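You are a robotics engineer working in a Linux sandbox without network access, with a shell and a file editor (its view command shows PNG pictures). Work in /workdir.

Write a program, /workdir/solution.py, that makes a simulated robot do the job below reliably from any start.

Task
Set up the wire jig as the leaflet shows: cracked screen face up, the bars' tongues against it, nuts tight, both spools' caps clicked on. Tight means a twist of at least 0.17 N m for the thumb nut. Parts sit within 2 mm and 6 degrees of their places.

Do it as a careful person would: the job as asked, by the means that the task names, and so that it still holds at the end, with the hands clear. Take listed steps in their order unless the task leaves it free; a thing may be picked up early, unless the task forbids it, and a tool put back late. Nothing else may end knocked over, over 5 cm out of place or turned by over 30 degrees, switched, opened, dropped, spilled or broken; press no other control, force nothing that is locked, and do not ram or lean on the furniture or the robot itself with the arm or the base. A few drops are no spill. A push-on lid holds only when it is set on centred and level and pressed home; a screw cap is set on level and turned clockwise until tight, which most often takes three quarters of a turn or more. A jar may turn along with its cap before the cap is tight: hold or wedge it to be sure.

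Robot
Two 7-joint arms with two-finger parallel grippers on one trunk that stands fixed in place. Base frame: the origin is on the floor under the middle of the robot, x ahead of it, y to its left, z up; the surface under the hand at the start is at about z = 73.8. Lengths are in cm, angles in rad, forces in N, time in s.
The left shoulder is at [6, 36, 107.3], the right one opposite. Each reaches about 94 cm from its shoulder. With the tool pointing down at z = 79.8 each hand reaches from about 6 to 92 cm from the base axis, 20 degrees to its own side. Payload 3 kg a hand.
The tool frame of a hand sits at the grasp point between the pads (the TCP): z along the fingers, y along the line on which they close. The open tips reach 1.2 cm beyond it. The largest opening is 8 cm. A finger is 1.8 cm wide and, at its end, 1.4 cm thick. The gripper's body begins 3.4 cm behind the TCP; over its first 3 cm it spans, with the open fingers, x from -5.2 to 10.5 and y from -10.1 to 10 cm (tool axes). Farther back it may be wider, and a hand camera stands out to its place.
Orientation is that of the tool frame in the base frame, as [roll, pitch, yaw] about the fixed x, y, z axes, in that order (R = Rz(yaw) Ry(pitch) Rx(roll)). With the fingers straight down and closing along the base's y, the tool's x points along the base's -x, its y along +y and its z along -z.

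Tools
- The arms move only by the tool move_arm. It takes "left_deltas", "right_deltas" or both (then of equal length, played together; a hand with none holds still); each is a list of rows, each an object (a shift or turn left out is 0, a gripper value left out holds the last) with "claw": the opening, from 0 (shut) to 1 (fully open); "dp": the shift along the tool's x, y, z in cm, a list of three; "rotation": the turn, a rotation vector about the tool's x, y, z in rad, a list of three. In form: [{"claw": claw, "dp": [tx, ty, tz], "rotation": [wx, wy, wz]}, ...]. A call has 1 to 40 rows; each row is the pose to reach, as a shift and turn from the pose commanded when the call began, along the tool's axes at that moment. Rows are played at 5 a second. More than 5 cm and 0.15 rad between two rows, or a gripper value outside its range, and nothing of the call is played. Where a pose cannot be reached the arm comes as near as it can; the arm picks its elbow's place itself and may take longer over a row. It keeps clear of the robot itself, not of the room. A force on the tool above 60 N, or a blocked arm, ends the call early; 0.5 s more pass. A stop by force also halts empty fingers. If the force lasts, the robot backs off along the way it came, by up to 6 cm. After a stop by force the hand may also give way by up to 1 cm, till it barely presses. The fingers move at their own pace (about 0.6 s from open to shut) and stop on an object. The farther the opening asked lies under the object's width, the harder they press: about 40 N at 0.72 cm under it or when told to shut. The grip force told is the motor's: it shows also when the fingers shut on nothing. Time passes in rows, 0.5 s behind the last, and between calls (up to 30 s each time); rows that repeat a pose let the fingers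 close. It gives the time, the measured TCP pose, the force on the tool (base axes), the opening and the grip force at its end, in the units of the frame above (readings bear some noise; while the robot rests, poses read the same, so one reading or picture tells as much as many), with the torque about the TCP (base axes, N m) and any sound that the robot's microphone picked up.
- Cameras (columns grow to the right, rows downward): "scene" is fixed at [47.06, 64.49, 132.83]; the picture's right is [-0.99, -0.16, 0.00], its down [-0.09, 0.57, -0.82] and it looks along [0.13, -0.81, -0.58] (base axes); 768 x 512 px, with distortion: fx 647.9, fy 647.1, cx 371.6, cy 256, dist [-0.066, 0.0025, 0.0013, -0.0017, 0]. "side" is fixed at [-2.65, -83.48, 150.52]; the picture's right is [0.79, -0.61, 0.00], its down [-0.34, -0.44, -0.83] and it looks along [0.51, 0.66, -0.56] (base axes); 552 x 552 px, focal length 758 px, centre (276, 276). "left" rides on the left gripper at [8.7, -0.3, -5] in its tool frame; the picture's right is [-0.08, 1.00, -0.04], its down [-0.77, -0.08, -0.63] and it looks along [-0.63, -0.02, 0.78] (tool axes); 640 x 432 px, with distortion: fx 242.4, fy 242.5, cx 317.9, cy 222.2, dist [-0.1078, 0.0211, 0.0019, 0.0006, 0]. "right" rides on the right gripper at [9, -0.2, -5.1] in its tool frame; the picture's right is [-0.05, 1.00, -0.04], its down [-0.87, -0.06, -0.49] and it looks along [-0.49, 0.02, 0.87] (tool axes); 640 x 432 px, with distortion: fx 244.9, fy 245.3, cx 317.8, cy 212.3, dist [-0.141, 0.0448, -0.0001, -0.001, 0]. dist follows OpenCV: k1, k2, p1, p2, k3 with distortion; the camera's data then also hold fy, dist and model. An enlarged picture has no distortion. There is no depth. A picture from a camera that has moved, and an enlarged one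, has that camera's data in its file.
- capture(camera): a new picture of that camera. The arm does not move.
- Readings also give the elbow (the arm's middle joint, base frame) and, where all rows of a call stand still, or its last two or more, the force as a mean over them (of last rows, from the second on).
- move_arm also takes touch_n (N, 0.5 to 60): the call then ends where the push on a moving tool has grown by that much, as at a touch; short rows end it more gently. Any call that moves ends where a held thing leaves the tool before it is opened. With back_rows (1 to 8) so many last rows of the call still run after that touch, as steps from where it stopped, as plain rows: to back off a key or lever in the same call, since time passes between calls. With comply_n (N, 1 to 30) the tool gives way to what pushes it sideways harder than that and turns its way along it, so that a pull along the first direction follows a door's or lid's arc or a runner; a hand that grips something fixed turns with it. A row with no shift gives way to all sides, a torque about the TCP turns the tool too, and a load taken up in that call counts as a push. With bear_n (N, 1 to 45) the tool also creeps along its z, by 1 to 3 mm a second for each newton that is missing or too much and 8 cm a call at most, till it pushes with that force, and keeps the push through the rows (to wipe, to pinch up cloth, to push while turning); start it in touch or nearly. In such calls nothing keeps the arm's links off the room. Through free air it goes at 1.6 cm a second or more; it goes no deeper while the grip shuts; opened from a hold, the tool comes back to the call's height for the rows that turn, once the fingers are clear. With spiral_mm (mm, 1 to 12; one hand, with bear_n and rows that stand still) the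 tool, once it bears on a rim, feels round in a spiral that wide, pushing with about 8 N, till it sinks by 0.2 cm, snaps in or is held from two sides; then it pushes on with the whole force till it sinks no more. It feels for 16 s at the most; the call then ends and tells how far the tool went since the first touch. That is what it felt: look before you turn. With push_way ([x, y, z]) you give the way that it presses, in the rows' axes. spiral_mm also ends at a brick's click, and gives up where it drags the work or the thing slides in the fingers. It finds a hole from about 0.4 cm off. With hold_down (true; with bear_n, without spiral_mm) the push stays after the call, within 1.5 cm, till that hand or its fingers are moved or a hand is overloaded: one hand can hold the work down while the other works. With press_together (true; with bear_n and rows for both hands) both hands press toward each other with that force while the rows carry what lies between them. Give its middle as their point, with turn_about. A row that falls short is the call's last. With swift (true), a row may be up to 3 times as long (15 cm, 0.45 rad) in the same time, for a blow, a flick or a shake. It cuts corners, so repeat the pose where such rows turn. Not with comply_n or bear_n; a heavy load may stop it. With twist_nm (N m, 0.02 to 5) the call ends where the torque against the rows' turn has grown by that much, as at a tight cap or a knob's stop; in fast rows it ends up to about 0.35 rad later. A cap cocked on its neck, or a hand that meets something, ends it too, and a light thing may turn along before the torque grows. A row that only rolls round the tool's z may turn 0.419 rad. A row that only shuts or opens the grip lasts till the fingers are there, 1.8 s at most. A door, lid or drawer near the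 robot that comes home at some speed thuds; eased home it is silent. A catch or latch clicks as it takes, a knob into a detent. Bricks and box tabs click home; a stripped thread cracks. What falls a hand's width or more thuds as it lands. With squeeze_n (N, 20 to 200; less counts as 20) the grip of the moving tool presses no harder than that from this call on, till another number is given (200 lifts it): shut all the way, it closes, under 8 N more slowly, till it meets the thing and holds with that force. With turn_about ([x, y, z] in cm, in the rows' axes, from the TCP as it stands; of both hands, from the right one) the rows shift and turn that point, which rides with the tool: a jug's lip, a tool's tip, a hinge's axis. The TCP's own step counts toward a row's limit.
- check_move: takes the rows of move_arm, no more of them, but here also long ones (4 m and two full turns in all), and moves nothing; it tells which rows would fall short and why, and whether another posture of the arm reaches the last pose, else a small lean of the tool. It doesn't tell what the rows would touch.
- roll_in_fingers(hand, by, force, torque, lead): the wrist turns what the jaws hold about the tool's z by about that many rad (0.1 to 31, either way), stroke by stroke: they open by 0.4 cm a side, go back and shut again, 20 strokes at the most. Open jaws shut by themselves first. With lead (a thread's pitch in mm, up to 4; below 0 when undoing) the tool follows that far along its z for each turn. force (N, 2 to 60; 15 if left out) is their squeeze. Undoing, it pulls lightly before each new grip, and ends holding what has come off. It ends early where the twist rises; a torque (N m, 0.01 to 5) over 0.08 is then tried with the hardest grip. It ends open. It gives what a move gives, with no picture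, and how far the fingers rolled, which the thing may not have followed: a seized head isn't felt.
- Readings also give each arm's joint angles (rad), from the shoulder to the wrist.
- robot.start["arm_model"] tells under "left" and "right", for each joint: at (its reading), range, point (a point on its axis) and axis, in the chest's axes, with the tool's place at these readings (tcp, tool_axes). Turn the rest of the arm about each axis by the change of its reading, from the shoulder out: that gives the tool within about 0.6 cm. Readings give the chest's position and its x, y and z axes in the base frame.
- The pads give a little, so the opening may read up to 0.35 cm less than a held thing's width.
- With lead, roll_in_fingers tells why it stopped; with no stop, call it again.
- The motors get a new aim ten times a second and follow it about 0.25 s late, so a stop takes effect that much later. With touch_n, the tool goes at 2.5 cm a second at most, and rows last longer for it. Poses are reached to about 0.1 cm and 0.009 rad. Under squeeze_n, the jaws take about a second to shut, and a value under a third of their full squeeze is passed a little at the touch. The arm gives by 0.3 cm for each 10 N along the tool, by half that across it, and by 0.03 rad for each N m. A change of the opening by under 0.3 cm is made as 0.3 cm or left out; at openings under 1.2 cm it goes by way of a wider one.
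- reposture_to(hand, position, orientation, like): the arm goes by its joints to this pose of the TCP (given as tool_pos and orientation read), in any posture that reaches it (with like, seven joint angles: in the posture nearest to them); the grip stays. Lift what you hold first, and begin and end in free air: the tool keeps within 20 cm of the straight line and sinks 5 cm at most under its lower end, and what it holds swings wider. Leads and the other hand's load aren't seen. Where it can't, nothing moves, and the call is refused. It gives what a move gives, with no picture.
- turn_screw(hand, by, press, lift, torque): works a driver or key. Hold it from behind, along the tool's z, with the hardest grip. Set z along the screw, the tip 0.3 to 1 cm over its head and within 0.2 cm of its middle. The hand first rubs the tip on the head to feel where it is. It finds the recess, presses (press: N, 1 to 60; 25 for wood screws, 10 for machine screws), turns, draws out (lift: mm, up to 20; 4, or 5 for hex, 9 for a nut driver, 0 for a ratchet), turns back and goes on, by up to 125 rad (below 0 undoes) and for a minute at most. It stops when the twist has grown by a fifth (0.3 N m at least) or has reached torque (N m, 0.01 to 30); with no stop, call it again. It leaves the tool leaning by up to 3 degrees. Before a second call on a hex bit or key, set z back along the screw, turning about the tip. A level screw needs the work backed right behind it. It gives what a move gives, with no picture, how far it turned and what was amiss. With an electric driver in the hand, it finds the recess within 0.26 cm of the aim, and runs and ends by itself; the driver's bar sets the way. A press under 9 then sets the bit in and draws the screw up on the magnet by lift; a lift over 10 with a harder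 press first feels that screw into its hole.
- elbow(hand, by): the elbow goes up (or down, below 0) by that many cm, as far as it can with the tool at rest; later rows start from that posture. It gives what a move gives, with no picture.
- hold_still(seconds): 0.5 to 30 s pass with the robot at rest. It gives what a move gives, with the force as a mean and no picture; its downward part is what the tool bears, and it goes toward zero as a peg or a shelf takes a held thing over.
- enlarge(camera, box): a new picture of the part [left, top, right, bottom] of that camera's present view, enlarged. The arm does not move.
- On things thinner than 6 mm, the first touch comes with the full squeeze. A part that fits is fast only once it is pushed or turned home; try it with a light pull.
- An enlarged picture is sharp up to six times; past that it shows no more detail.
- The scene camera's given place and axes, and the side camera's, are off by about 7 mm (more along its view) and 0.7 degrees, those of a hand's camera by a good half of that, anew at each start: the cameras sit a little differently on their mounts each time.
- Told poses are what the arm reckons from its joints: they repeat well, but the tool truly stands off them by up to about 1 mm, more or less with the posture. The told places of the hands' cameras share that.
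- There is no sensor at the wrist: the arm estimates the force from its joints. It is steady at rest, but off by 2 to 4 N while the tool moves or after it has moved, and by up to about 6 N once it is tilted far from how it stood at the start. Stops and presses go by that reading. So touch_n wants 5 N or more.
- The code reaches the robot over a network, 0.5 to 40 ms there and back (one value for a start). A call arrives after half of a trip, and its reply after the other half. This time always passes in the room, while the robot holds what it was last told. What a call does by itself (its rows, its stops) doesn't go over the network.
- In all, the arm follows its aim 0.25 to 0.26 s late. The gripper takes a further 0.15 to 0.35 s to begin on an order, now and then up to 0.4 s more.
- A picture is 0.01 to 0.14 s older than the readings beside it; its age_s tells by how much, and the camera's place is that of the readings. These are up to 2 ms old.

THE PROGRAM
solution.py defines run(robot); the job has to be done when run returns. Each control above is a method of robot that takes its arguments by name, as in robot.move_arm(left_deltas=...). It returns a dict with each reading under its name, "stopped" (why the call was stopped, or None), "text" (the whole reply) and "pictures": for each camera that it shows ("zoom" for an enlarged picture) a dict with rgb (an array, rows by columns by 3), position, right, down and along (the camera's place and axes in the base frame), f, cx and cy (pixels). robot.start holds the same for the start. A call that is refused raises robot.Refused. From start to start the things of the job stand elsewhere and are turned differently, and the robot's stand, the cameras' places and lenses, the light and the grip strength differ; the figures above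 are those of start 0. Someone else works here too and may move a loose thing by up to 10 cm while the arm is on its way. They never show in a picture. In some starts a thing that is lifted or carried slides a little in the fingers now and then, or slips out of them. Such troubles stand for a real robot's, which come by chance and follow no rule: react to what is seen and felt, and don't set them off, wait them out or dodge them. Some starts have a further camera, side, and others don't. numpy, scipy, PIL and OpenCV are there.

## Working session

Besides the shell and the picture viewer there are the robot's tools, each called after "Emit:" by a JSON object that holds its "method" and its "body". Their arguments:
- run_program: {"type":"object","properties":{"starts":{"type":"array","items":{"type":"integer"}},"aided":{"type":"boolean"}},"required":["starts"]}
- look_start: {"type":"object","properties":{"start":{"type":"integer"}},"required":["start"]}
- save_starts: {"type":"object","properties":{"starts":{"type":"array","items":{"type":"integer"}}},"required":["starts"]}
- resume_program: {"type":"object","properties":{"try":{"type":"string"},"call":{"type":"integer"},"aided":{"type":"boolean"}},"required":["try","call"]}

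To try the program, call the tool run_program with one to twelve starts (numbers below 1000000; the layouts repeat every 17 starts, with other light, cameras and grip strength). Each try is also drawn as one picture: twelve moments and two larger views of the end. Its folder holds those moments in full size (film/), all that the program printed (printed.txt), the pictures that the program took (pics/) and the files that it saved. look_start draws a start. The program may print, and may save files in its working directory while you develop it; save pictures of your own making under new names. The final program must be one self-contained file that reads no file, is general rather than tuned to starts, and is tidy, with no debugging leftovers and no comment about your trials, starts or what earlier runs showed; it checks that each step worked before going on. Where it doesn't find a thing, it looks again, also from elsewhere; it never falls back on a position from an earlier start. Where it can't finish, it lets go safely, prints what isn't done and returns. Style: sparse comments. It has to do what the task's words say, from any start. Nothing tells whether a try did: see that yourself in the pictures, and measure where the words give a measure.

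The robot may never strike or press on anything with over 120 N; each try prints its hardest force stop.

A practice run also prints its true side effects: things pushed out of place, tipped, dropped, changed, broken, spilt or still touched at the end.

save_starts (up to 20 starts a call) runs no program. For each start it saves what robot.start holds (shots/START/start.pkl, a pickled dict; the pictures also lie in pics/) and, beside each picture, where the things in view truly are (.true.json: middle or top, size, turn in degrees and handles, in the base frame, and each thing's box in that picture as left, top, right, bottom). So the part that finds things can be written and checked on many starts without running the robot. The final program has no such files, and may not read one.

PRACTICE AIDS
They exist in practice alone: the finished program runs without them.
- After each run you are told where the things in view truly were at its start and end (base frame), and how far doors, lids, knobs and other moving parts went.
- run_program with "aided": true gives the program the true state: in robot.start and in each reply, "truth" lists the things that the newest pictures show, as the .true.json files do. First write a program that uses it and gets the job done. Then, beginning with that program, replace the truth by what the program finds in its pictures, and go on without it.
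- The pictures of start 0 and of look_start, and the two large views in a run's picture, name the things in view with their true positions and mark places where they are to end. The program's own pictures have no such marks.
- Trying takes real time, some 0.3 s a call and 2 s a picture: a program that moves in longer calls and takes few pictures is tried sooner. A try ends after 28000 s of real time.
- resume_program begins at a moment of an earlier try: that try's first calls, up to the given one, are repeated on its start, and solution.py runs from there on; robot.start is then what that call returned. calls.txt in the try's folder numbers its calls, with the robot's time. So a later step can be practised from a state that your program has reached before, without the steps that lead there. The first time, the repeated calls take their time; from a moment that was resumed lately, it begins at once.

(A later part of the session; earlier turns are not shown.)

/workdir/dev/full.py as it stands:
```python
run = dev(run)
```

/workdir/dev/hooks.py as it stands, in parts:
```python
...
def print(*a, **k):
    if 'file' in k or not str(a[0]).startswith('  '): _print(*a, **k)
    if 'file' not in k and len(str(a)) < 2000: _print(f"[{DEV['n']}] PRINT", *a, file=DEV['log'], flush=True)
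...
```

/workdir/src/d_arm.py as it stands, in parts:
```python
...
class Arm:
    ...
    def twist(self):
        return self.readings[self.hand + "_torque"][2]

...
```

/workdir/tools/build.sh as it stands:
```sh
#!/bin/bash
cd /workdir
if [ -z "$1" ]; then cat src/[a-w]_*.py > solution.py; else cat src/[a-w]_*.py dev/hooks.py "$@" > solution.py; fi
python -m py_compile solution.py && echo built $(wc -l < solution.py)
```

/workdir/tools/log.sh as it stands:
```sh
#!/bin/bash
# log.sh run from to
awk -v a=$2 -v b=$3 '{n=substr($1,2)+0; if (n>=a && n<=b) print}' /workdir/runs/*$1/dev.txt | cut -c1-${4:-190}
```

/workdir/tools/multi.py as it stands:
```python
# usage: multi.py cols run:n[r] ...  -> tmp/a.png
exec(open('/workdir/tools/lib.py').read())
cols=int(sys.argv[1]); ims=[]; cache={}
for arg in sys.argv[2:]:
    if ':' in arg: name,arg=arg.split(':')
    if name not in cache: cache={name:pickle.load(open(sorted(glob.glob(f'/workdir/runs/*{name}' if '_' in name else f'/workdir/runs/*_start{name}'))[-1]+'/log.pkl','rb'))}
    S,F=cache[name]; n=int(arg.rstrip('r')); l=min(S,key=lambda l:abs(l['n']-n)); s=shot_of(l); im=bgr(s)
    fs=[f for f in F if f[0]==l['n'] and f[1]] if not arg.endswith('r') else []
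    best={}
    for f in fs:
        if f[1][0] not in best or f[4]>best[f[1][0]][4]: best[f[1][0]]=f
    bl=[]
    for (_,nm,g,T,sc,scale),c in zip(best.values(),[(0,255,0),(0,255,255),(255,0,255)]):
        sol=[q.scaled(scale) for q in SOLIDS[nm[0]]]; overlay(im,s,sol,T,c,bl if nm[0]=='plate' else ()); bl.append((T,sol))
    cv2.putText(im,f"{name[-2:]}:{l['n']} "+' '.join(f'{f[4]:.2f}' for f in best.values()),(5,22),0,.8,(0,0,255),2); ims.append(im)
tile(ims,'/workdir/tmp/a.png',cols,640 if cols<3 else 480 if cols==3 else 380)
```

```bash
cd /workdir && grep  "part \|PLAN\|TIPP\|RIGHT\|TROU" runs/026_start0/dev.txt | cut -c1-130; python tools/multi.py 5 026_start0:$(python -c "
import pickle;print(*[l['n'] for l in pickle.load(open('runs/026_start0/log.pkl','rb'))[0]])")
```

```text
[61]    part cap 0.96 [ 45.241 -24.974  74.379] d [-0.025  0.002  0.027] r [ 0.1 -0.1  0. ] slope 0 1.8
[61] PLAN cap 59.0 right pitch 44 slopes 0 72 w 1.6 at [ 45.241 -24.974  74.379] to [50.593 -8.158 75.094]
[71]    part cap 0.80 [50.467 -8.24  75.138] d [-0.126 -0.082  0.044] r [  9.6 -11.9   0.1] slope 87 4
[71] TIPPED cap 87 0.8016441071230194
[72] PLAN cap 18.0 right pitch 127 slopes 87 155 w 1.6 at [50.467 -8.24  75.138] to [50.238 -8.363 76.016]
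[82]    part cap 0.91 [49.6   -8.825 76.035] d [-0.638 -0.462  0.02 ] r [ 12.4 -21.4   1.1] slope 180 4
[82] TIPPED cap 180 0.9111538461538462
[85] PLAN cap 59.0 left pitch -136 slopes 180 108 w 1.6 at [49.6   -8.825 76.035] to [49.586 -7.887 75.508]
[95]    part cap 0.85 [49.447 -7.417 75.258] d [-0.139  0.47  -0.25 ] r [-17.4 -12.1  -0.1] slope 87 4
[95] RIGHTED cap 87 0.8472164948453609
[98] PLAN cap 13.1 right pitch -43 slopes 87 15 w 1.6 at [49.447 -7.417 75.258] to [49.786 -8.624 74.549]
[108]    part cap 0.76 [49.8   -8.645 74.361] d [ 0.014 -0.021 -0.188] r [  7.3 -12.6  -0. ] slope 0 4
[108] RIGHTED cap 0 0.7574718295296362
[113]    part bar 0.88 [60.449 19.36  74.337] d [-0.036  0.004 -0.007] r [ 0.1  0.3 -0.1] slope 0 1.8
[113] PLAN bar 62.6 left pitch 44 slopes 0 72 w 4.6 at [60.449 19.36  74.337] to [53.11  10.129 74.994]
[123]    part bar 0.85 [52.948 10.242 74.953] d [-0.162  0.113 -0.041] r [ -9.6 -14.8  -1.4] slope 90 4
[123] TIPPED bar 90 0.8488888888888888
[124] PLAN bar 21.7 left pitch 134 slopes 90 162 w 4.6 at [52.948 10.242 74.953] to [52.589 10.43  75.472]
[134]    part bar 0.84 [52.443 10.747 75.135] d [-0.145  0.317 -0.337] r [-14.2 -10.3   1.3] slope 178 4
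[134] TIPPED bar 178 0.8399413637125146
[137] PLAN bar 63.6 right pitch -135 slopes 178 107 w 4.6 at [52.443 10.747 75.135] to [52.325 11.098 75.278]
[147]    part bar 0.75 [51.998 10.914 75.012] d [-0.327 -0.184 -0.266] r [  9.3 -15.1   1.1] slope 89 4
[147] RIGHTED bar 89 0.7487166077175631
[150] PLAN bar 21.0 left pitch 65 slopes 89 21 w 4.6 at [51.998 10.914 75.012] to [52.427 10.97  74.814]
[160]    part bar 0.91 [52.448 10.924 74.342] d [ 0.021 -0.046 -0.472] r [ 18.6 -10.4   1.5] slope 0 4
[160] RIGHTED bar 0 0.9064902000265622
[165]    part nut 0.94 [ 60.72  -30.041  74.29 ] d [ 0.024  0.057 -0.06 ] r [ 3.8 -4.   3. ] slope 6 1.8
[165] PLAN nut 59.0 right pitch 44 slopes 6 72 w 2.4 at [ 60.72  -30.041  74.29 ] to [54.984 -9.552 75.359]
[175]    part nut 0.91 [55.244 -9.739 74.364] d [ 0.26  -0.187 -0.995] r [40.4 59.7 -7. ] slope 0 4
[175] TIPPED nut 0 0.9074074074074074
[180]    part nut 0.94 [55.221 -9.795 74.351] d [-0.022 -0.057 -0.012] r [0.  0.  2.5] slope 0 1.8
[180] PLAN nut 58.8 left pitch 44 slopes 0 72 w 2.4 at [55.221 -9.795 74.351] to [54.984 -9.552 75.359]
[190]    part nut 0.90 [54.61  -9.353 75.636] d [-0.374  0.199  0.278] r [ -7.2 -16.7   3.4] slope 90 4
[190] TIPPED nut 90 0.8991594759225845
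[193] PLAN nut 17.5 right pitch 130 slopes 90 158 w 2.4 at [54.61  -9.353 75.636] to [54.677 -9.229 76.063]
[203]    part nut 0.76 [54.421 -9.112 75.705] d [-0.256  0.116 -0.357] r [  1.8 -22.3   8.1] slope 179 4
[203] TIPPED nut 179 0.7638488577743132
[206] PLAN nut 60.2 left pitch -136 slopes 179 108 w 2.4 at [54.421 -9.112 75.705] to [53.865 -8.906 75.908]
[216]    part nut 0.81 [53.699 -8.254 75.55 ] d [-0.166  0.652 -0.358] r [ -3.8 -18.9  -0.5] slope 90 4
[216] RIGHTED nut 90 0.8087055647030643
[219] PLAN nut 19.9 right pitch -58 slopes 90 30 w 2.4 at [53.699 -8.254 75.55 ] to [54.083 -9.229 74.634]
[229]    part nut 0.94 [54.062 -9.25  74.358] d [-0.021 -0.021 -0.277] r [  1.9 -30.    7.1] slope 0 4
[229] RIGHTED nut 0 0.9380079900812784
```

```bash
cd /workdir && cp src/* old/v3/ && tools/build.sh dev/full.py
```

```text
built 1645
```

Emit:
{"method": "run_program", "body": {"starts": [1,4,5,6,8,10,11,12,13,14,15,16]}}

```text
start 1: the program ran to its end; ended at 2963 s after 1968 calls; force stops 0; side effects: none; picture: runs/027_start1/film.png
truly, at the start (base frame, cm): cracked screen middle [60.7, 2.0, 76.1], turned 2.0 degrees; clamp bar middle [86.7, 13.0, 75.7], turned -51.0 degrees; clamp bar middle [78.7, 20.5, 75.7], turned 171.0 degrees; clamp bar middle [72.8, 18.2, 75.7], turned 98.0 degrees; clamp bar middle [70.5, 24.9, 75.7], turned -99.0 degrees; wire spool middle [63.1, -14.4, 75.9], turned 167.0 degrees; wire spool middle [58.3, -20.4, 75.9], turned 27.0 degrees; thumb nut middle [81.0, -16.8, 75.9], turned 80.0 degrees; thumb nut middle [79.7, -21.7, 75.9], turned 16.0 degrees; thumb nut middle [72.9, -15.7, 75.9], turned 32.0 degrees; thumb nut middle [71.7, -24.1, 75.9], turned 68.0 degrees; spindle cap middle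 [60.0, -6.6, 76.0], turned -154.0 degrees; spindle cap middle [58.5, -16.0, 76.0], turned 35.0 degrees; spray bottle middle [61.6, 45.5, 79.8], turned -174.0 degrees; jig board middle [70.0, 0.9, 75.3], turned -99.0 degrees; wire jig plate middle [76.0, 0.0, 77.2], turned -99.0 degrees
truly, at the end (base frame, cm): cracked screen middle [74.9, 0.5, 77.1], turned -11.0 degrees; clamp bar middle [71.1, -7.3, 77.1], turned -101.0 degrees; clamp bar middle [74.3, 9.2, 77.1], turned 79.0 degrees; clamp bar middle [78.8, 8.4, 77.1], turned 79.0 degrees; clamp bar middle [75.5, -8.2, 77.1], turned -101.0 degrees; wire spool middle [68.9, 1.7, 77.5], turned -135.0 degrees; wire spool middle [80.9, -0.6, 77.5], turned 167.0 degrees; thumb nut middle [70.9, -7.9, 78.3], turned -159.0 degrees; thumb nut middle [75.4, -8.8, 78.3], turned 161.0 degrees; thumb nut middle [74.4, 9.8, 78.3], turned 103.0 degrees; thumb nut middle [78.8, 8.9, 78.3], turned 165.0 degrees; spindle cap middle [80.9, -0.7, 79.0], turned 156.0 degrees; spindle cap middle [68.9, 1.7, 79.0], turned 63.0 degrees; spray bottle middle [61.6, 45.5, 79.8], turned -174.0 degrees; spray cap middle [70.4, -50.1, 76.1], turned 53.0 degrees
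Trouble: the nut does not get tight
Trouble: the nut does not get tight
Trouble: the nut does not get tight
Trouble: the nut does not get tight
The wire jig is set up.

start 4: the program ran to its end; ended at 1500 s after 916 calls; force stops 0; side effects: none; picture: runs/027_start4/film.png
truly, at the start (base frame, cm): cracked screen middle [56.9, -4.7, 76.1], turned -157.0 degrees; clamp bar middle [79.7, 8.5, 75.7], turned -47.0 degrees; clamp bar middle [73.0, 11.4, 75.7], turned -7.0 degrees; clamp bar middle [68.4, 10.3, 75.7], turned 78.0 degrees; clamp bar middle [60.9, 11.5, 75.7], turned -54.0 degrees; wire spool middle [58.7, -15.2, 75.9], turned 143.0 degrees; wire spool middle [59.8, -27.8, 75.9], turned 94.0 degrees; thumb nut middle [76.5, -24.2, 75.9], turned -138.0 degrees; thumb nut middle [75.5, -32.8, 75.9], turned 147.0 degrees; thumb nut middle [65.8, -20.6, 75.9], turned -151.0 degrees; thumb nut middle [64.7, -30.9, 75.9], turned 16.0 degrees; spindle cap middle [50.2, -10.9, 76.0], turned -143.0 degrees; spindle cap middle [50.2, -21.3, 76.0], turned 71.0 degrees; spray can middle [75.0, 33.3, 86.5], turned 170.0 degrees; jig board middle [66.5, -6.4, 75.3], turned -98.0 degrees; wire jig plate middle [72.5, -7.2, 77.2], turned -98.0 degrees
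truly, at the end (base frame, cm): cracked screen middle [72.5, -7.2, 77.2], turned -8.0 degrees; clamp bar middle [69.1, -15.2, 77.1], turned -99.0 degrees; clamp bar middle [75.9, 0.9, 77.1], turned 82.0 degrees; clamp bar middle [71.5, 1.5, 77.1], turned 82.0 degrees; clamp bar middle [73.6, -15.8, 77.1], turned -98.0 degrees; wire spool middle [66.5, -6.3, 77.5], turned -157.0 degrees; wire spool middle [78.5, -7.9, 77.5], turned 72.0 degrees; thumb nut middle [75.9, 1.5, 78.3], turned -87.0 degrees; thumb nut middle [69.0, -15.7, 78.3], turned 118.0 degrees; thumb nut middle [73.5, -16.4, 78.3], turned -150.0 degrees; thumb nut middle [71.5, 2.1, 78.3], turned -47.0 degrees; spindle cap middle [78.5, -8.0, 79.1], turned -136.0 degrees; spindle cap middle [66.5, -6.3, 79.0], turned 92.0 degrees; spray cap middle [69.5, -56.8, 76.1], turned 45.0 degrees; spray can middle [75.0, 33.3, 86.5], turned 170.0 degrees
Trouble: the nut does not get tight
The wire jig is set up.

start 5: the program ran to its end; ended at 3854 s after 2824 calls; force stops 0; side effects: none; picture: runs/027_start5/film.png
truly, at the start (base frame, cm): cracked screen middle [47.4, -8.8, 75.4], turned 165.0 degrees; clamp bar middle [75.5, 5.3, 75.0], turned 23.0 degrees; clamp bar middle [66.1, 7.3, 75.1], turned -8.0 degrees; clamp bar middle [60.7, 9.7, 75.1], turned 82.0 degrees; clamp bar middle [53.5, 4.8, 75.1], turned 165.0 degrees; wire spool middle [49.0, -23.3, 75.2], turned -151.0 degrees; wire spool middle [45.5, -36.3, 75.2], turned 16.0 degrees; thumb nut middle [61.5, -25.4, 75.3], turned -115.0 degrees; thumb nut middle [58.8, -31.2, 75.3], turned -162.0 degrees; thumb nut middle [56.6, -25.7, 75.3], turned 55.0 degrees; thumb nut middle [56.1, -37.5, 75.3],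 turned -120.0 degrees; spindle cap middle [39.3, -24.6, 75.4], turned 77.0 degrees; spindle cap middle [35.2, -34.4, 74.8], turned 87.0 degrees; wire jig plate middle [62.4, -11.3, 76.5], turned -101.0 degrees; jig board middle [56.5, -10.1, 74.6], turned -101.0 degrees; spray cap middle [55.2, -61.5, 75.3], turned 95.0 degrees
truly, at the end (base frame, cm): cracked screen middle [62.9, -11.3, 76.5], turned -14.0 degrees; clamp bar middle [58.6, -18.7, 76.4], turned -104.0 degrees; clamp bar middle [62.8, -2.6, 76.4], turned 76.0 degrees; clamp bar middle [63.0, -19.8, 76.4], turned -104.0 degrees; clamp bar middle [67.1, -3.7, 76.4], turned 76.0 degrees; wire spool middle [49.2, -23.3, 75.2], turned -151.0 degrees; wire spool middle [45.6, -36.2, 75.2], turned 16.0 degrees; thumb nut middle [67.2, -3.1, 77.6], turned 60.0 degrees; thumb nut middle [58.9, -31.3, 75.3], turned -163.0 degrees; thumb nut middle [56.7, -25.8, 75.3], turned 54.0 degrees; thumb nut middle [56.1, -37.6, 75.3], turned -121.0 degrees; spindle cap middle [39.5, -24.4, 75.4], turned 77.0 degrees; spindle cap middle [35.2, -34.4, 74.8], turned 87.0 degrees; spray cap middle [55.2, -61.5, 75.3], turned 95.0 degrees
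Trouble: the left arm did not get through (stopped in row 1 (left hand): the held thing left the tool; the commanded pose is now the measured one)
Trouble: the right arm did not get through (stopped in row 5 (right hand): the held thing left the tool; the commanded pose is now the measured one)
Trouble: the nut does not get tight
Trouble: the nut does not get tight
Trouble: the nut does not get tight
Trouble: the nut does not get tight
Trouble: the nut does not get tight
Trouble: the nut does not get tight
Trouble: the nut does not get tight
Trouble: the nut does not get tight
Trouble: the nut does not get tight
Trouble: the nut does not get tight
Not done: far left nut, near left nut, far right nut, near right nut, far spool, near spool, far cap, near cap

start 6: the program ran to its end; ended at 11577 s after 8652 calls; force stops 0; side effects: none; picture: runs/027_start6/film.png
truly, at the start (base frame, cm): cracked screen middle [62.3, 10.7, 75.8], turned 158.0 degrees; clamp bar middle [83.9, 30.7, 75.5], turned 167.0 degrees; clamp bar middle [77.1, 27.4, 75.5], turned 33.0 degrees; clamp bar middle [72.0, 28.9, 75.5], turned -70.0 degrees; clamp bar middle [65.0, 30.1, 75.5], turned 172.0 degrees; wire spool middle [69.6, -6.7, 75.6], turned -113.0 degrees; wire spool middle [67.4, -14.8, 75.6], turned -62.0 degrees; thumb nut middle [80.7, -4.1, 75.7], turned -156.0 degrees; thumb nut middle [83.4, -10.3, 75.7], turned 49.0 degrees; thumb nut middle [74.2, -5.8, 75.7], turned -75.0 degrees; thumb nut middle [73.9, -16.1, 75.7], turned -5.0 degrees; spindle cap middle [65.2, -2.1, 75.8], turned 20.0 degrees; spindle cap middle [58.3, -15.9, 75.8], turned -118.0 degrees; spray cap middle [79.4, -40.4, 75.8], turned 63.0 degrees; jig board middle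 [71.5, 10.2, 75.0], turned -90.0 degrees; wire jig plate middle [77.5, 10.2, 77.0], turned -90.0 degrees
truly, at the end (base frame, cm): cracked screen middle [74.5, 11.3, 76.9], turned -8.0 degrees; clamp bar middle [78.0, 19.3, 76.8], turned 81.0 degrees; clamp bar middle [71.1, 3.3, 76.9], turned -98.0 degrees; clamp bar middle [75.5, 2.7, 76.9], turned -98.0 degrees; clamp bar middle [73.5, 20.0, 76.9], turned 82.0 degrees; wire spool middle [70.0, -6.8, 75.6], turned -114.0 degrees; wire spool middle [67.7, -14.8, 75.6], turned -63.0 degrees; thumb nut middle [81.1, -4.3, 75.7], turned -157.0 degrees; thumb nut middle [83.7, -10.6, 75.7], turned 48.0 degrees; thumb nut middle [78.0, 20.0, 78.0], turned 19.0 degrees; thumb nut middle [74.1, -16.3, 75.7], turned -6.0 degrees; spindle cap middle [65.7, -2.1, 75.8], turned 19.0 degrees; spindle cap middle [58.5, -15.8, 75.8], turned -119.0 degrees; spray can middle [73.1, 53.3, 86.2], turned -138.0 degrees
Trouble: the nut does not get tight
Trouble: the nut does not get tight
Trouble: the nut does not get tight
Trouble: the nut does not get tight
Trouble: the nut does not get tight
Trouble: the left arm did not get through (stopped in row 4 (left hand): the held thing left the tool; the commanded pose is now the measured one)
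Trouble: the nut does not get tight
Trouble: the nut does not get tight
Trouble: the nut does not get tight
Trouble: the nut does not get tight
Trouble: the nut does not get tight
Trouble: the nut does not get tight
Trouble: the nut does not get tight
Trouble: the nut does not get tight
Trouble: the nut does not get tight
Trouble: the nut does not get tight
Trouble: the nut does not get tight
Trouble: the nut does not get tight
Trouble: the nut does not get tight
Trouble: the nut does not get tight
Trouble: the nut does not get tight
Trouble: the nut does not get tight
Trouble: the nut does not get tight
Trouble: the nut does not get tight
Trouble: the nut does not get tight
Trouble: the nut does not get tight
Trouble: the nut does not get tight
Trouble: the nut does not get tight
Trouble: the nut does not get tight
Trouble: the nut does not get tight
Trouble: the nut does not get tight
Trouble: the nut does not get tight
Not done: far left nut, near left nut, far right nut, near right nut, far spool, near spool, far cap, near cap

start 8: the program ran to its end; ended at 1071 s after 586 calls; force stops 0; side effects: none; picture: runs/027_start8/film.png
truly, at the start (base frame, cm): cracked screen middle [59.0, 1.6, 76.2], turned 19.0 degrees; clamp bar middle [77.0, 19.9, 75.9], turned 126.0 degrees; clamp bar middle [71.6, 23.0, 75.9], turned 161.0 degrees; clamp bar middle [69.0, 18.9, 75.9], turned -40.0 degrees; clamp bar middle [61.8, 22.1, 75.9], turned -16.0 degrees; wire spool middle [66.1, -14.6, 76.0], turned -60.0 degrees; wire spool middle [70.1, -23.7, 76.0], turned -91.0 degrees; thumb nut middle [78.6, -12.2, 76.1], turned -8.0 degrees; thumb nut middle [80.1, -22.3, 76.1], turned -171.0 degrees; thumb nut middle [71.3, -14.7, 76.1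], turned 162.0 degrees; thumb nut middle [74.1, -26.4, 76.1], turned -129.0 degrees; spindle cap middle [59.9, -8.3, 76.2], turned 118.0 degrees; spindle cap middle [55.4, -25.0, 76.2], turned 104.0 degrees; jig board middle [68.3, 1.7, 75.4], turned -88.0 degrees; wire jig plate middle [74.4, 1.9, 77.4], turned -88.0 degrees; cotton bud pot middle [67.5, -45.6, 79.5], turned 125.0 degrees
truly, at the end (base frame, cm): cracked screen middle [74.6, 2.0, 77.3], turned 2.0 degrees; clamp bar middle [76.6, 10.5, 77.2], turned 92.0 degrees; clamp bar middle [72.1, 10.4, 77.2], turned 92.0 degrees; clamp bar middle [77.1, -6.4, 77.2], turned -88.0 degrees; clamp bar middle [72.6, -6.5, 77.2], turned -88.0 degrees; wire spool middle [80.7, 2.1, 77.7], turned 1.0 degrees; wire spool middle [68.5, 1.8, 77.7], turned -119.0 degrees; thumb nut middle [77.1, -7.0, 78.4], turned -34.0 degrees; thumb nut middle [72.1, 10.9, 78.4], turned 105.0 degrees; thumb nut middle [76.6, 11.1, 78.4], turned 86.0 degrees; thumb nut middle [72.6, -7.1, 78.4], turned -104.0 degrees; spindle cap middle [80.7, 2.2, 79.2], turned 148.0 degrees; spindle cap middle [68.5, 1.8, 79.2], turned 133.0 degrees; cotton bud pot middle [67.5, -45.6, 79.5], turned 125.0 degrees
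The wire jig is set up.

start 10: the program ran to its end; ended at 1103 s after 582 calls; force stops 0; side effects: none; picture: runs/027_start10/film.png
truly, at the start (base frame, cm): cracked screen middle [52.4, -5.3, 76.0], turned -7.0 degrees; clamp bar middle [76.6, 12.3, 75.6], turned -105.0 degrees; clamp bar middle [70.6, 11.6, 75.6], turned -90.0 degrees; clamp bar middle [61.7, 11.6, 75.6], turned -161.0 degrees; clamp bar middle [61.8, 7.1, 75.6], turned 177.0 degrees; wire spool middle [57.8, -21.7, 75.8], turned -46.0 degrees; wire spool middle [55.8, -31.6, 75.8], turned 67.0 degrees; thumb nut middle [74.2, -22.4, 75.8], turned -16.0 degrees; thumb nut middle [70.9, -35.8, 75.8], turned 134.0 degrees; thumb nut middle [63.6, -27.8, 75.8], turned -118.0 degrees; thumb nut middle [62.6, -32.6, 75.8], turned 140.0 degrees; spindle cap middle [51.9, -21.5, 75.9], turned -4.0 degrees; spindle cap middle [46.5, -26.4, 75.9], turned 36.0 degrees; spray bottle middle [56.0, -48.4, 79.1], turned 106.0 degrees; spray cap middle [66.7, -56.6, 75.8], turned 61.0 degrees; swab tube middle [77.3, -53.3, 79.3], turned -85.0 degrees
truly, at the end (base frame, cm): cracked screen middle [68.2, -7.0, 77.0], turned -6.0 degrees; clamp bar middle [66.9, 1.5, 77.0], turned 84.0 degrees; clamp bar middle [69.6, -15.6, 77.0], turned -96.0 degrees; clamp bar middle [71.3, 1.1, 77.0], turned 84.0 degrees; clamp bar middle [65.2, -15.2, 77.0], turned -96.0 degrees; wire spool middle [74.3, -7.6, 77.4], turned -61.0 degrees; wire spool middle [62.2, -6.5, 77.4], turned 62.0 degrees; thumb nut middle [71.3, 1.6, 78.2], turned -90.0 degrees; thumb nut middle [65.1, -15.8, 78.2], turned 84.0 degrees; thumb nut middle [66.9, 2.1, 78.2], turned 81.0 degrees; thumb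 nut middle [69.6, -16.2, 78.2], turned 74.0 degrees; spindle cap middle [74.2, -7.7, 78.9], turned -10.0 degrees; spindle cap middle [62.2, -6.5, 78.9], turned 51.0 degrees; spray bottle middle [56.0, -48.4, 79.1], turned 106.0 degrees; spray cap middle [66.7, -56.6, 75.8], turned 61.0 degrees
The wire jig is set up.

start 11: the program ran to its end; ended at 966 s after 559 calls; force stops 0; side effects: none; picture: runs/027_start11/film.png
truly, at the start (base frame, cm): cracked screen middle [50.2, 19.5, 75.8], turned -6.0 degrees; clamp bar middle [70.6, 41.0, 75.5], turned 8.0 degrees; clamp bar middle [67.9, 39.5, 75.5], turned 126.0 degrees; clamp bar middle [58.0, 36.1, 75.5], turned -108.0 degrees; clamp bar middle [49.9, 39.8, 75.5], turned 165.0 degrees; wire spool middle [56.1, 3.5, 75.6], turned 144.0 degrees; wire spool middle [60.5, -3.4, 75.6], turned 100.0 degrees; thumb nut middle [73.9, 5.9, 75.7], turned 21.0 degrees; thumb nut middle [74.9, -2.2, 75.7], turned -38.0 degrees; thumb nut middle [66.3, 1.5, 75.7], turned -25.0 degrees; thumb nut middle [69.4, -3.0, 75.7], turned -66.0 degrees; spindle cap middle [48.0, 3.5, 75.8], turned -87.0 degrees; spindle cap middle [52.2, -5.7, 75.8], turned -108.0 degrees; cotton bud pot middle [59.9, -27.5, 79.1], turned 88.0 degrees; spray bottle middle [83.5, -20.8, 79.3], turned -58.0 degrees; spray cap middle [75.8, -28.7, 75.8], turned 120.0 degrees
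truly, at the end (base frame, cm): cracked screen middle [65.8, 21.0, 76.9], turned 7.0 degrees; clamp bar middle [69.0, 12.9, 76.8], turned -83.0 degrees; clamp bar middle [64.5, 12.4, 76.8], turned -83.0 degrees; clamp bar middle [62.6, 29.1, 76.8], turned 97.0 degrees; clamp bar middle [67.0, 29.6, 76.8], turned 97.0 degrees; wire spool middle [71.8, 21.7, 77.3], turned -171.0 degrees; wire spool middle [59.8, 20.2, 77.3], turned 167.0 degrees; thumb nut middle [69.1, 12.3, 78.0], turned -51.0 degrees; thumb nut middle [64.6, 11.8, 78.0], turned -112.0 degrees; thumb nut middle [66.9, 30.2, 78.0], turned -84.0 degrees; thumb nut middle [62.5, 29.6, 78.0], turned -42.0 degrees; spindle cap middle [71.8, 21.7, 78.7], turned -59.0 degrees; spindle cap middle [59.7, 20.3, 78.7], turned -92.0 degrees; spray can middle [67.1, 62.1, 86.2], turned 138.0 degrees; cotton bud pot middle [59.9, -27.5, 79.1], turned 88.0 degrees
The wire jig is set up.

start 12: the program ran to its end; ended at 1001 s after 569 calls; force stops 0; side effects: none; picture: runs/027_start12/film.png
truly, at the start (base frame, cm): cracked screen middle [48.0, -11.1, 75.1], turned 160.0 degrees; clamp bar middle [68.8, 4.1, 74.7], turned -77.0 degrees; clamp bar middle [64.2, 7.3, 74.7], turned 78.0 degrees; clamp bar middle [59.5, 5.6, 74.7], turned -119.0 degrees; clamp bar middle [55.5, 10.3, 74.7], turned 100.0 degrees; wire spool middle [46.8, -26.4, 74.9], turned 82.0 degrees; wire spool middle [52.7, -33.8, 74.9], turned 56.0 degrees; thumb nut middle [68.3, -28.3, 74.9], turned -5.0 degrees; thumb nut middle [62.8, -36.3, 74.9], turned -94.0 degrees; thumb nut middle [54.9, -29.1, 74.9], turned -51.0 degrees; thumb nut middle [58.2, -39.2, 74.9], turned 25.0 degrees; spindle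 cap middle [44.6, -20.6, 75.0], turned 156.0 degrees; spindle cap middle [40.5, -31.9, 75.0], turned 143.0 degrees; jig board middle [56.8, -11.7, 74.3], turned -97.0 degrees; wire jig plate middle [62.7, -12.4, 76.2], turned -97.0 degrees; spray bottle middle [65.5, -57.3, 79.0], turned -94.0 degrees
truly, at the end (base frame, cm): cracked screen middle [62.8, -12.6, 76.1], turned -7.0 degrees; clamp bar middle [64.0, -21.0, 76.1], turned -97.0 degrees; clamp bar middle [61.6, -4.2, 76.1], turned 83.0 degrees; clamp bar middle [59.6, -20.5, 76.1], turned -97.0 degrees; clamp bar middle [65.9, -4.7, 76.1], turned 83.0 degrees; wire spool middle [68.7, -13.3, 76.5], turned 38.0 degrees; wire spool middle [56.9, -11.8, 76.5], turned 42.0 degrees; thumb nut middle [66.0, -4.1, 77.2], turned -39.0 degrees; thumb nut middle [63.9, -21.5, 77.2], turned -110.0 degrees; thumb nut middle [61.7, -3.6, 77.2], turned -151.0 degrees; thumb nut middle [59.5, -21.0, 77.2], turned -60.0 degrees; spindle cap middle [68.7, -13.3, 77.9], turned 152.0 degrees; spindle cap middle [56.9, -11.8, 77.9], turned 177.0 degrees; spray bottle middle [65.5, -57.3, 79.0], turned -94.0 degrees; spray cap middle [60.7, -61.1, 75.2], turned 63.0 degrees
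The wire jig is set up.

start 13: the program ran to its end; ended at 1173 s after 652 calls; force stops 0; side effects: none; picture: runs/027_start13/film.png
truly, at the start (base frame, cm): cracked screen middle [61.6, -0.5, 75.4], turned 3.0 degrees; clamp bar middle [81.8, 17.9, 75.1], turned 123.0 degrees; clamp bar middle [73.8, 18.0, 75.1], turned -63.0 degrees; clamp bar middle [67.9, 19.5, 75.1], turned 99.0 degrees; clamp bar middle [62.7, 13.1, 75.1], turned -148.0 degrees; wire spool middle [60.8, -15.3, 75.2], turned -173.0 degrees; wire spool middle [64.2, -26.4, 75.2], turned 62.0 degrees; thumb nut middle [84.8, -15.0, 75.3], turned -141.0 degrees; thumb nut middle [85.3, -25.3, 75.3], turned -127.0 degrees; thumb nut middle [71.0, -16.0, 75.3], turned 98.0 degrees; thumb nut middle [71.8, -27.0, 75.3], turned -37.0 degrees; spindle cap middle [56.9, -18.6, 75.4], turned 149.0 degrees; spindle cap middle [57.0, -26.1, 75.4], turned -144.0 degrees; spray bottle middle [59.3, -43.4, 78.7], turned -171.0 degrees; cotton bud pot middle [70.9, -47.3, 78.8], turned -24.0 degrees; jig board middle [70.6, -0.8, 74.7], turned -90.0 degrees
truly, at the end (base frame, cm): cracked screen middle [76.7, -0.8, 76.5], turned 0.0 degrees; clamp bar middle [74.4, 7.4, 76.4], turned 90.0 degrees; clamp bar middle [74.5, -9.1, 76.4], turned -90.0 degrees; clamp bar middle [78.8, 7.4, 76.4], turned 90.0 degrees; clamp bar middle [78.9, -9.1, 76.4], turned -90.0 degrees; wire spool middle [70.7, -0.9, 76.9], turned -99.0 degrees; wire spool middle [82.6, -0.8, 76.9], turned -158.0 degrees; thumb nut middle [74.4, 8.0, 77.6], turned -97.0 degrees; thumb nut middle [74.5, -9.7, 77.6], turned -56.0 degrees; thumb nut middle [78.8, 8.0, 77.6], turned 152.0 degrees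; thumb nut middle [78.9, -9.7, 77.6], turned 99.0 degrees; spindle cap middle [70.7, -0.9, 78.3], turned 163.0 degrees; spindle cap middle [82.6, -0.8, 78.3], turned -9.0 degrees; spray bottle middle [59.3, -43.4, 78.7], turned -171.0 degrees; cotton bud pot middle [70.9, -47.3, 78.8], turned -24.0 degrees
Trouble: the nut is no longer where it lay
The wire jig is set up.

start 14: the program ran to its end; ended at 3690 s after 2575 calls; force stops 0; side effects: none; picture: runs/027_start14/film.png
truly, at the start (base frame, cm): cracked screen middle [63.9, -1.5, 74.9], turned 0.0 degrees; clamp bar middle [90.3, 19.8, 74.4], turned -147.0 degrees; clamp bar middle [75.3, 18.8, 74.5], turned -54.0 degrees; clamp bar middle [72.5, 14.3, 74.5], turned -178.0 degrees; clamp bar middle [67.7, 21.2, 74.5], turned 80.0 degrees; wire spool middle [71.4, -17.0, 74.7], turned 75.0 degrees; wire spool middle [67.9, -24.7, 74.7], turned -161.0 degrees; thumb nut middle [85.7, -16.6, 74.7], turned -4.0 degrees; thumb nut middle [84.0, -20.8, 74.7], turned 24.0 degrees; thumb nut middle [78.2, -16.5, 74.7], turned 117.0 degrees; thumb nut middle [76.7, -23.3, 74.7], turned -133.0 degrees; spindle cap middle [59.7, -11.6, 74.8], turned -43.0 degrees; spindle cap middle [60.6, -23.0, 74.8], turned 94.0 degrees; solvent bottle middle [63.4, -46.0, 80.6], turned 143.0 degrees; jig board middle [73.6, -1.3, 74.1], turned -90.0 degrees; wire jig plate middle [79.7, -1.4, 76.0], turned -90.0 degrees
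truly, at the end (base frame, cm): cracked screen middle [76.2, -0.9, 75.9], turned -1.0 degrees; clamp bar middle [73.8, -9.3, 75.9], turned -91.0 degrees; clamp bar middle [78.2, -9.4, 75.9], turned -91.0 degrees; clamp bar middle [78.6, 7.5, 75.9], turned 89.0 degrees; clamp bar middle [74.2, 7.5, 75.9], turned 90.0 degrees; wire spool middle [71.6, -17.1, 74.7], turned 74.0 degrees; wire spool middle [68.0, -24.8, 74.7], turned -162.0 degrees; thumb nut middle [85.9, -16.8, 74.7], turned -4.0 degrees; thumb nut middle [78.6, 8.0, 77.1], turned 50.0 degrees; thumb nut middle [78.4, -16.7, 74.7], turned 116.0 degrees; thumb nut middle [76.8, -23.4, 74.7], turned -133.0 degrees; spindle cap middle [59.9, -11.6, 74.8], turned -43.0 degrees; spindle cap middle [60.8, -23.0, 74.8], turned 94.0 degrees; solvent bottle middle [63.4, -46.0, 80.6], turned 143.0 degrees
Trouble: the nut does not get tight
Trouble: the nut does not get tight
Trouble: the nut does not get tight
Trouble: the nut does not get tight
Trouble: the nut does not get tight
Trouble: the nut does not get tight
Trouble: the nut does not get tight
Trouble: the nut does not get tight
Trouble: the nut does not get tight
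Trouble: the nut does not get tight
Not done: far left nut, near left nut, far right nut, near right nut, far spool, near spool, far cap, near cap

start 15: the program ran to its end; ended at 1873 s after 1194 calls; force stops 0; side effects: none; picture: runs/027_start15/film.png
truly, at the start (base frame, cm): cracked screen middle [61.8, 12.7, 75.3], turned 20.0 degrees; clamp bar middle [78.7, 33.8, 75.0], turned 154.0 degrees; clamp bar middle [74.5, 30.9, 75.0], turned 49.0 degrees; clamp bar middle [67.7, 30.9, 75.0], turned 56.0 degrees; clamp bar middle [61.3, 36.0, 75.0], turned -116.0 degrees; wire spool middle [70.4, -2.1, 75.2], turned 56.0 degrees; wire spool middle [71.9, -11.7, 75.2], turned -145.0 degrees; thumb nut middle [80.5, -1.8, 75.2], turned -111.0 degrees; thumb nut middle [81.6, -14.5, 75.2], turned 152.0 degrees; thumb nut middle [76.9, -1.6, 75.2], turned -15.0 degrees; thumb nut middle [79.4, -7.3, 75.2], turned 149.0 degrees; spindle cap middle [57.8, 0.6, 75.3], turned -159.0 degrees; spindle cap middle [59.9, -15.4, 75.3], turned 167.0 degrees; solvent bottle middle [76.3, -30.3, 81.1], turned 26.0 degrees; jig board middle [70.9, 13.2, 74.6], turned -83.0 degrees; wire jig plate middle [76.9, 13.9, 76.5], turned -83.0 degrees
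truly, at the end (base frame, cm): cracked screen middle [74.5, 14.0, 76.4], turned 9.0 degrees; clamp bar middle [73.5, 5.4, 76.4], turned -82.0 degrees; clamp bar middle [71.0, 21.9, 76.4], turned 99.0 degrees; clamp bar middle [75.4, 22.5, 76.4], turned 99.0 degrees; clamp bar middle [77.9, 6.1, 76.4], turned -82.0 degrees; wire spool middle [80.4, 14.9, 76.8], turned 123.0 degrees; wire spool middle [68.5, 13.1, 76.8], turned -162.0 degrees; thumb nut middle [70.9, 22.5, 77.5], turned -180.0 degrees; thumb nut middle [73.6, 4.9, 77.5], turned -62.0 degrees; thumb nut middle [75.3, 23.1, 77.5], turned 25.0 degrees; thumb nut middle [78.0, 5.6, 77.5], turned -119.0 degrees; spindle cap middle [80.4, 14.9, 78.2], turned -135.0 degrees; spindle cap middle [68.5, 13.1, 78.2], turned -162.0 degrees
Trouble: the nut does not get tight
Trouble: the plate is no longer where it lay
The wire jig is set up.

start 16: the program ran to its end; ended at 1179 s after 670 calls; force stops 0; side effects: wj base was pushed out of place; picture: runs/027_start16/film.png
truly, at the start (base frame, cm): cracked screen middle [51.6, 1.3, 75.5], turned 0.0 degrees; clamp bar middle [72.9, 22.6, 75.2], turned -81.0 degrees; clamp bar middle [65.8, 21.9, 75.2], turned 167.0 degrees; clamp bar middle [63.6, 17.8, 75.2], turned -77.0 degrees; clamp bar middle [55.3, 15.3, 75.2], turned 96.0 degrees; wire spool middle [52.2, -17.6, 75.3], turned 15.0 degrees; wire spool middle [53.0, -23.6, 75.3], turned 72.0 degrees; thumb nut middle [73.8, -17.9, 75.4], turned 84.0 degrees; thumb nut middle [73.7, -28.2, 75.4], turned 21.0 degrees; thumb nut middle [63.5, -17.9, 75.4], turned -16.0 degrees; thumb nut middle [62.8, -21.8, 75.4], turned -100.0 degrees; spindle cap middle [53.1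, -7.3, 75.5], turned 141.0 degrees; spindle cap middle [44.9, -21.6, 75.5], turned 90.0 degrees; cotton bud pot middle [46.0, -39.8, 78.9], turned 45.0 degrees; wire jig plate middle [66.6, 1.2, 76.7], turned -92.0 degrees; jig board middle [60.6, 1.5, 74.8], turned -92.0 degrees
truly, at the end (base frame, cm): cracked screen middle [53.4, 8.3, 77.2], turned 18.0 degrees; clamp bar middle [53.9, -0.2, 77.5], turned -75.0 degrees; clamp bar middle [48.9, 15.6, 76.8], turned 111.0 degrees; clamp bar middle [58.1, 1.1, 77.5], turned -73.0 degrees; clamp bar middle [53.0, 17.0, 76.8], turned 108.0 degrees; wire spool middle [52.2, -17.6, 75.3], turned 15.0 degrees; wire spool middle [53.0, -23.6, 75.3], turned 72.0 degrees; thumb nut middle [52.8, 17.6, 77.9], turned -87.0 degrees; thumb nut middle [73.6, -28.2, 75.4], turned 21.0 degrees; thumb nut middle [63.5, -17.9, 75.4], turned -16.0 degrees; thumb nut middle [48.6, 16.3, 78.0], turned -21.0 degrees; spindle cap middle [52.5, -7.4, 75.5], turned 167.0 degrees; spindle cap middle [44.9, -21.6, 75.5], turned 90.0 degrees; cotton bud pot middle [46.0, -39.8, 78.9], turned 45.0 degrees; spray cap middle [68.0, -49.3, 75.4], turned 61.0 degrees
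Trouble: the nut is not fully down
Trouble: no loose bar is to be seen
Trouble: no loose bar is to be seen
Trouble: no loose bar is to be seen
Trouble: the bar is no longer where it lay
Trouble: no bar can be gripped
Trouble: no loose bar is to be seen
Trouble: the bar is no longer where it lay
Trouble: the bar is not seen in the hand
Trouble: the right arm did not get through (stopped in row 7 (right hand): the held thing left the tool; the commanded pose is now the measured one)
Not done: near left bar, near left nut, far right nut, near right nut, far spool, near spool, far cap, near cap
```

```bash
cd /workdir && cat > tools/tw.sh <<'E'
#!/bin/bash
# compact tighten log: run from to
/workdir/tools/log.sh $1 $2 $3 400 | sed -e 's/ t [0-9.]* / /' -e 's/J [-0-9.]* [-0-9.]* [-0-9.]* /J /' -e 's/stopped in row/STOP/' -e 's/([a-z]* hand): //' -e 's/squeeze_n=//' -e 's/twist_nm=0.28//' -e 's/the twist.*/twist/' | cut -c1-150
E
chmod +x tools/tw.sh; grep -n "sits.*nut\|PRINT" runs/027_start16/dev.txt | cut -c1-140 | head -12;  grep -n "sits.*nut\|PRINT" runs/027_start14/dev.txt | cut -c1-140 | head -8; grep -n "sits.*nut\|PRINT" runs/027_start5/dev.txt | cut -c1-140 | head -9
```

```text
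176:[184]    sits far left nut 0.9 [-0.02  -0.004  0.627] [0.1 0.1 4.8]
179:[187]    sits far left nut 0.91 [-0.003  0.002  0.645] [-0.1  0.3  4.3]
240:[248]    sits far left nut 0.94 [-0.01   0.005 -0.013] [-0.2 -0.1 -0.1]
259:[267]    sits near left nut 0.9 [0.001 0.021 0.625] [-0.   0.   4.3]
262:[270]    sits near left nut 0.94 [0.011 0.005 0.674] [-0.1  0.2  6.9]
323:[331]    sits near left nut 0.0 [-0.018  0.009  0.026] [-0.4 -0.  -1.2]
324:[331] PRINT Trouble: the nut is not fully down
349:[367]    sits near left nut 0.92 [-0.007 -0.004  0.021] [ 0.  -0.1 -1.4]
350:[367] PRINT Trouble: no loose bar is to be seen
377:[406] PRINT Trouble: no loose bar is to be seen
404:[445] PRINT Trouble: no loose bar is to be seen
435:[489] PRINT Trouble: the bar is no longer where it lay
217:[222]    sits far left nut 0.99 [ 0.005 -0.002  0.685] [-0.   0.1 22.6]
222:[227]    sits far left nut 0.97 [ 0.003 -0.001  0.664] [ 0.1 -0.1 22.4]
401:[405] PRINT Trouble: the nut does not get tight
430:[446]    sits far left nut 0.94 [0.    0.    0.013] [ 0.  -0.  14.8]
433:[449]    sits far left nut 0.97 [-0.002  0.002  0.013] [-0.  -0.  12.2]
624:[639] PRINT Trouble: the nut does not get tight
651:[677]    sits far left nut 0.97 [-0.     0.     0.013] [ 0.1 -0.   4.2]
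654:[680]    sits far left nut 0.97 [-0.016 -0.011  0.034] [0.  0.1 4.2]
68:[87] PRINT Trouble: the left arm did not get through (stopped in row 1 (left hand): the held thing left the tool; the commanded pose is n
89:[118] PRINT Trouble: the right arm did not get through (stopped in row 5 (right hand): the held thing left the tool; the commanded pose i
214:[256]    sits far left nut 0.9 [-0.023 -0.011  0.693] [ 0.1 -0.2 23.4]
217:[259]    sits far left nut 0.91 [-0.029 -0.008  0.685] [ 0.2 -0.1 -4.4]
408:[449] PRINT Trouble: the nut does not get tight
433:[485]    sits far left nut 0.97 [ 0.005 -0.001  0.007] [ 0.  -0.  14.4]
436:[488]    sits far left nut 0.96 [-0.013 -0.003  0.033] [-0.  -0.  10.1]
655:[706] PRINT Trouble: the nut does not get tight
686:[742]    sits far left nut 0.94 [-0.015 -0.015  0.003] [-0.1 -0.1 -1.3]
```

```bash
cd /workdir && tools/tw.sh 027_start14 228 325 | grep -v "grip_at" | cut -c1-135; python tools/multi.py 3 16:331 337r 367 16:358 361 364
```

```text
[228] straddle/move L1 [78.18, 7.72, 80.25] F [0.4, -0.6, 0.9] T 0.1 g 2.89 0.1 J -0.9 
[229] <genexpr>/feel L5 touch_n=8 [78.21, 7.61, 78.25] F [0.9, -0.9, 0.8] T -0.06 g 2.89 0.0 J -0.9 
[232] tighten/spin L13  [78.18, 7.61, 78.17] F [-1.4, -1.2, 4.7] T 0.12 g 2.2 31.7 J -2.8 
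[233] tighten/set_gap L2 [78.18, 7.61, 78.17] F [1.2, -0.7, 1.0] T 0.13 g 2.91 0.0 J -2.8 
[236] tighten/spin L13  [78.17, 7.61, 78.14] F [-1.7, -1.5, 4.7] T 0.02 g 2.34 32.1 J -3.3 
[237] tighten/set_gap L2 [78.17, 7.61, 78.13] F [1.1, -1.9, 0.9] T 0.01 g 2.94 0.0 J -3.3 
[240] tighten/spin L13  [78.17, 7.63, 78.16] F [-0.8, -0.2, 4.4] T -0.07 g 2.2 32.3 J -3.3 
[241] tighten/set_gap L2 [78.17, 7.63, 78.16] F [1.2, -0.6, 0.9] T -0.07 g 2.91 0.1 J -3.3 
[244] tighten/spin L13  [78.13, 7.64, 78.18] F [-0.9, 2.2, 3.3] T -0.01 g 2.2 31.7 J -3.3 
[245] tighten/set_gap L2 [78.13, 7.64, 78.17] F [0.9, -0.2, -1.3] T -0.01 g 2.91 0.0 J -3.3 
[248] tighten/spin L13  [78.15, 7.66, 78.14] F [-2.4, 1.0, 4.6] T -0.03 g 2.2 31.9 J -3.3 
[249] tighten/set_gap L2 [78.14, 7.66, 78.13] F [-0.5, -0.1, 0.4] T -0.01 g 2.91 0.1 J -3.3 
[252] tighten/spin L13  [78.2, 7.6, 78.21] F [-3.2, -0.6, 4.4] T 0.03 g 2.2 32.3 J -3.3 
[253] tighten/set_gap L2 [78.2, 7.59, 78.21] F [-0.5, -1.6, -1.6] T 0.03 g 2.91 0.2 J -3.3 
[256] tighten/spin L13  [78.17, 7.6, 78.14] F [-2.5, -1.0, 3.2] T 0.0 g 2.2 31.9 J -3.3 
[257] tighten/set_gap L2 [78.17, 7.6, 78.14] F [-0.6, -1.4, -0.4] T 0.01 g 2.91 0.0 J -3.3 
[260] tighten/spin L13  [78.12, 7.64, 78.17] F [-1.1, 0.4, 5.0] T 0.07 g 2.2 32.0 J -3.3 
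[261] tighten/set_gap L2 [78.12, 7.64, 78.17] F [0.9, -0.8, 1.2] T 0.08 g 2.91 0.1 J -3.3 
[264] tighten/spin L13  [78.2, 7.59, 78.19] F [-3.0, -1.0, 3.8] T -0.03 g 2.2 31.8 J -3.3 
[265] tighten/set_gap L2 [78.2, 7.58, 78.19] F [-0.5, 0.0, -0.5] T -0.14 g 2.91 0.2 J -3.3 
[268] tighten/spin L13  [78.14, 7.65, 78.22] F [-1.0, -1.1, -1.5] T 0.09 g 2.22 32.1 J 0.8 STOP 4 the torque grew by the amount asked
[269] tighten/set_gap L2 [78.14, 7.65, 78.22] F [0.2, 0.4, -1.5] T 0.08 g 2.91 0.1 J 0.8 
[272] twist_held/spin L5 [78.23, 7.64, 78.24] F [-0.8, 0.8, 2.3] T 0.33 g 2.32 32.6 J 0.6 
[273] twist_held/set_gap L2 [78.17, 7.6, 78.01] F [-1.1, 0.7, -0.3] T 0.01 g 2.93 0.2 J 0.5 
[276] twist_held/spin L5 [78.25, 7.64, 78.29] F [-0.5, 0.7, 4.4] T 0.0 g 2.34 31.8 J 0.3 
[277] twist_held/set_gap L2 [78.25, 7.64, 78.28] F [-0.3, 0.0, 0.4] T -0.07 g 2.93 0.0 J 0.3 
[280] tighten/spin L13  [78.22, 7.67, 78.16] F [-3.0, -1.2, 2.0] T 0.18 g 2.2 31.7 J 0.8 STOP 3 the torque grew by the amount asked
[281] tighten/set_gap L2 [78.23, 7.67, 78.16] F [-0.7, -1.7, 0.4] T 0.02 g 2.91 0.0 J 0.8 
[284] twist_held/spin L5 [78.19, 7.65, 78.22] F [-0.6, 0.3, 4.3] T 0.18 g 2.34 31.6 J 0.5 
[285] twist_held/set_gap L2 [78.19, 7.65, 78.22] F [0.0, -0.5, 1.2] T 0.0 g 2.93 0.0 J 0.5 
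[288] tighten/spin L13  [78.13, 7.61, 78.21] F [-1.4, -1.7, -0.1] T 0.28 g 2.22 32.5 J 1.5 STOP 3 the torque grew by the amount asked
[289] tighten/set_gap L2 [78.14, 7.63, 78.21] F [-0.8, -1.2, -0.2] T 0.02 g 2.91 0.1 J 1.4 
[292] twist_held/spin L5 [78.17, 7.59, 78.25] F [-5.0, 1.5, 4.2] T 0.17 g 2.34 32.0 J 1.2 
[293] twist_held/set_gap L2 [78.17, 7.59, 78.25] F [-1.0, -0.1, -0.6] T -0.04 g 2.94 0.1 J 1.2 
[296] tighten/spin L13  [78.13, 7.58, 78.18] F [0.0, 0.0, 0.1] T 0.11 g 2.28 32.4 J 1.4 STOP 4 the torque grew by the amount asked
[297] tighten/set_gap L2 [78.13, 7.54, 78.19] F [-1.5, -0.1, 0.0] T 0.03 g 2.89 0.1 J 1.3 
[300] twist_held/spin L5 [78.23, 7.68, 78.21] F [-4.3, 0.7, 2.7] T 0.25 g 2.36 31.9 J 1.1 
[301] twist_held/set_gap L2 [78.23, 7.68, 78.21] F [-0.9, -1.4, -0.8] T 0.07 g 2.94 0.2 J 1.1 
[304] tighten/spin L13  [78.14, 7.55, 78.17] F [-1.2, 0.9, 1.0] T 0.2 g 2.26 31.3 J 1.4 STOP 3 the torque grew by the amount asked
[305] tighten/set_gap L2 [78.15, 7.54, 78.17] F [0.0, 0.4, 0.0] T -0.01 g 2.94 0.1 J 1.4 
[308] twist_held/spin L5 [78.23, 7.69, 78.22] F [-2.0, 0.7, 4.9] T 0.14 g 2.36 31.5 J 1.2 
[309] twist_held/set_gap L2 [78.23, 7.69, 78.22] F [0.9, -0.2, 1.5] T 0.01 g 2.94 0.0 J 1.2 
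[312] tighten/spin L13  [78.22, 7.68, 78.14] F [-0.3, -2.1, -1.4] T 0.25 g 2.26 31.6 J 1.4 STOP 3 the torque grew by the amount asked
[313] tighten/set_gap L2 [78.24, 7.68, 78.18] F [0.2, -0.9, -0.8] T 0.02 g 2.94 0.0 J 1.4 
[316] twist_held/spin L5 [78.17, 7.59, 78.26] F [-2.6, 0.9, 4.0] T 0.12 g 2.34 32.0 J 1.2 
[317] twist_held/set_gap L2 [78.18, 7.56, 78.07] F [-0.8, -0.2, 0.6] T -0.02 g 2.94 0.1 J 1.2 
[320] tighten/spin L13  [78.13, 7.49, 78.15] F [-0.3, -1.3, -0.4] T 0.25 g 2.3 31.9 J 1.3 STOP 4 the torque grew by the amount asked
[321] tighten/set_gap L2 [78.16, 7.53, 78.24] F [0.2, 0.0, -0.5] T 0.05 g 2.89 0.0 J 1.3 
[324] twist_held/spin L5 [78.24, 7.7, 78.25] F [-1.3, -1.6, 3.5] T 0.06 g 2.36 31.7 J 1.1 
[325] twist_held/set_gap L2 [78.24, 7.71, 78.25] F [0.2, -1.7, -0.2] T -0.08 g 2.94 0.1 J 1.1 
```

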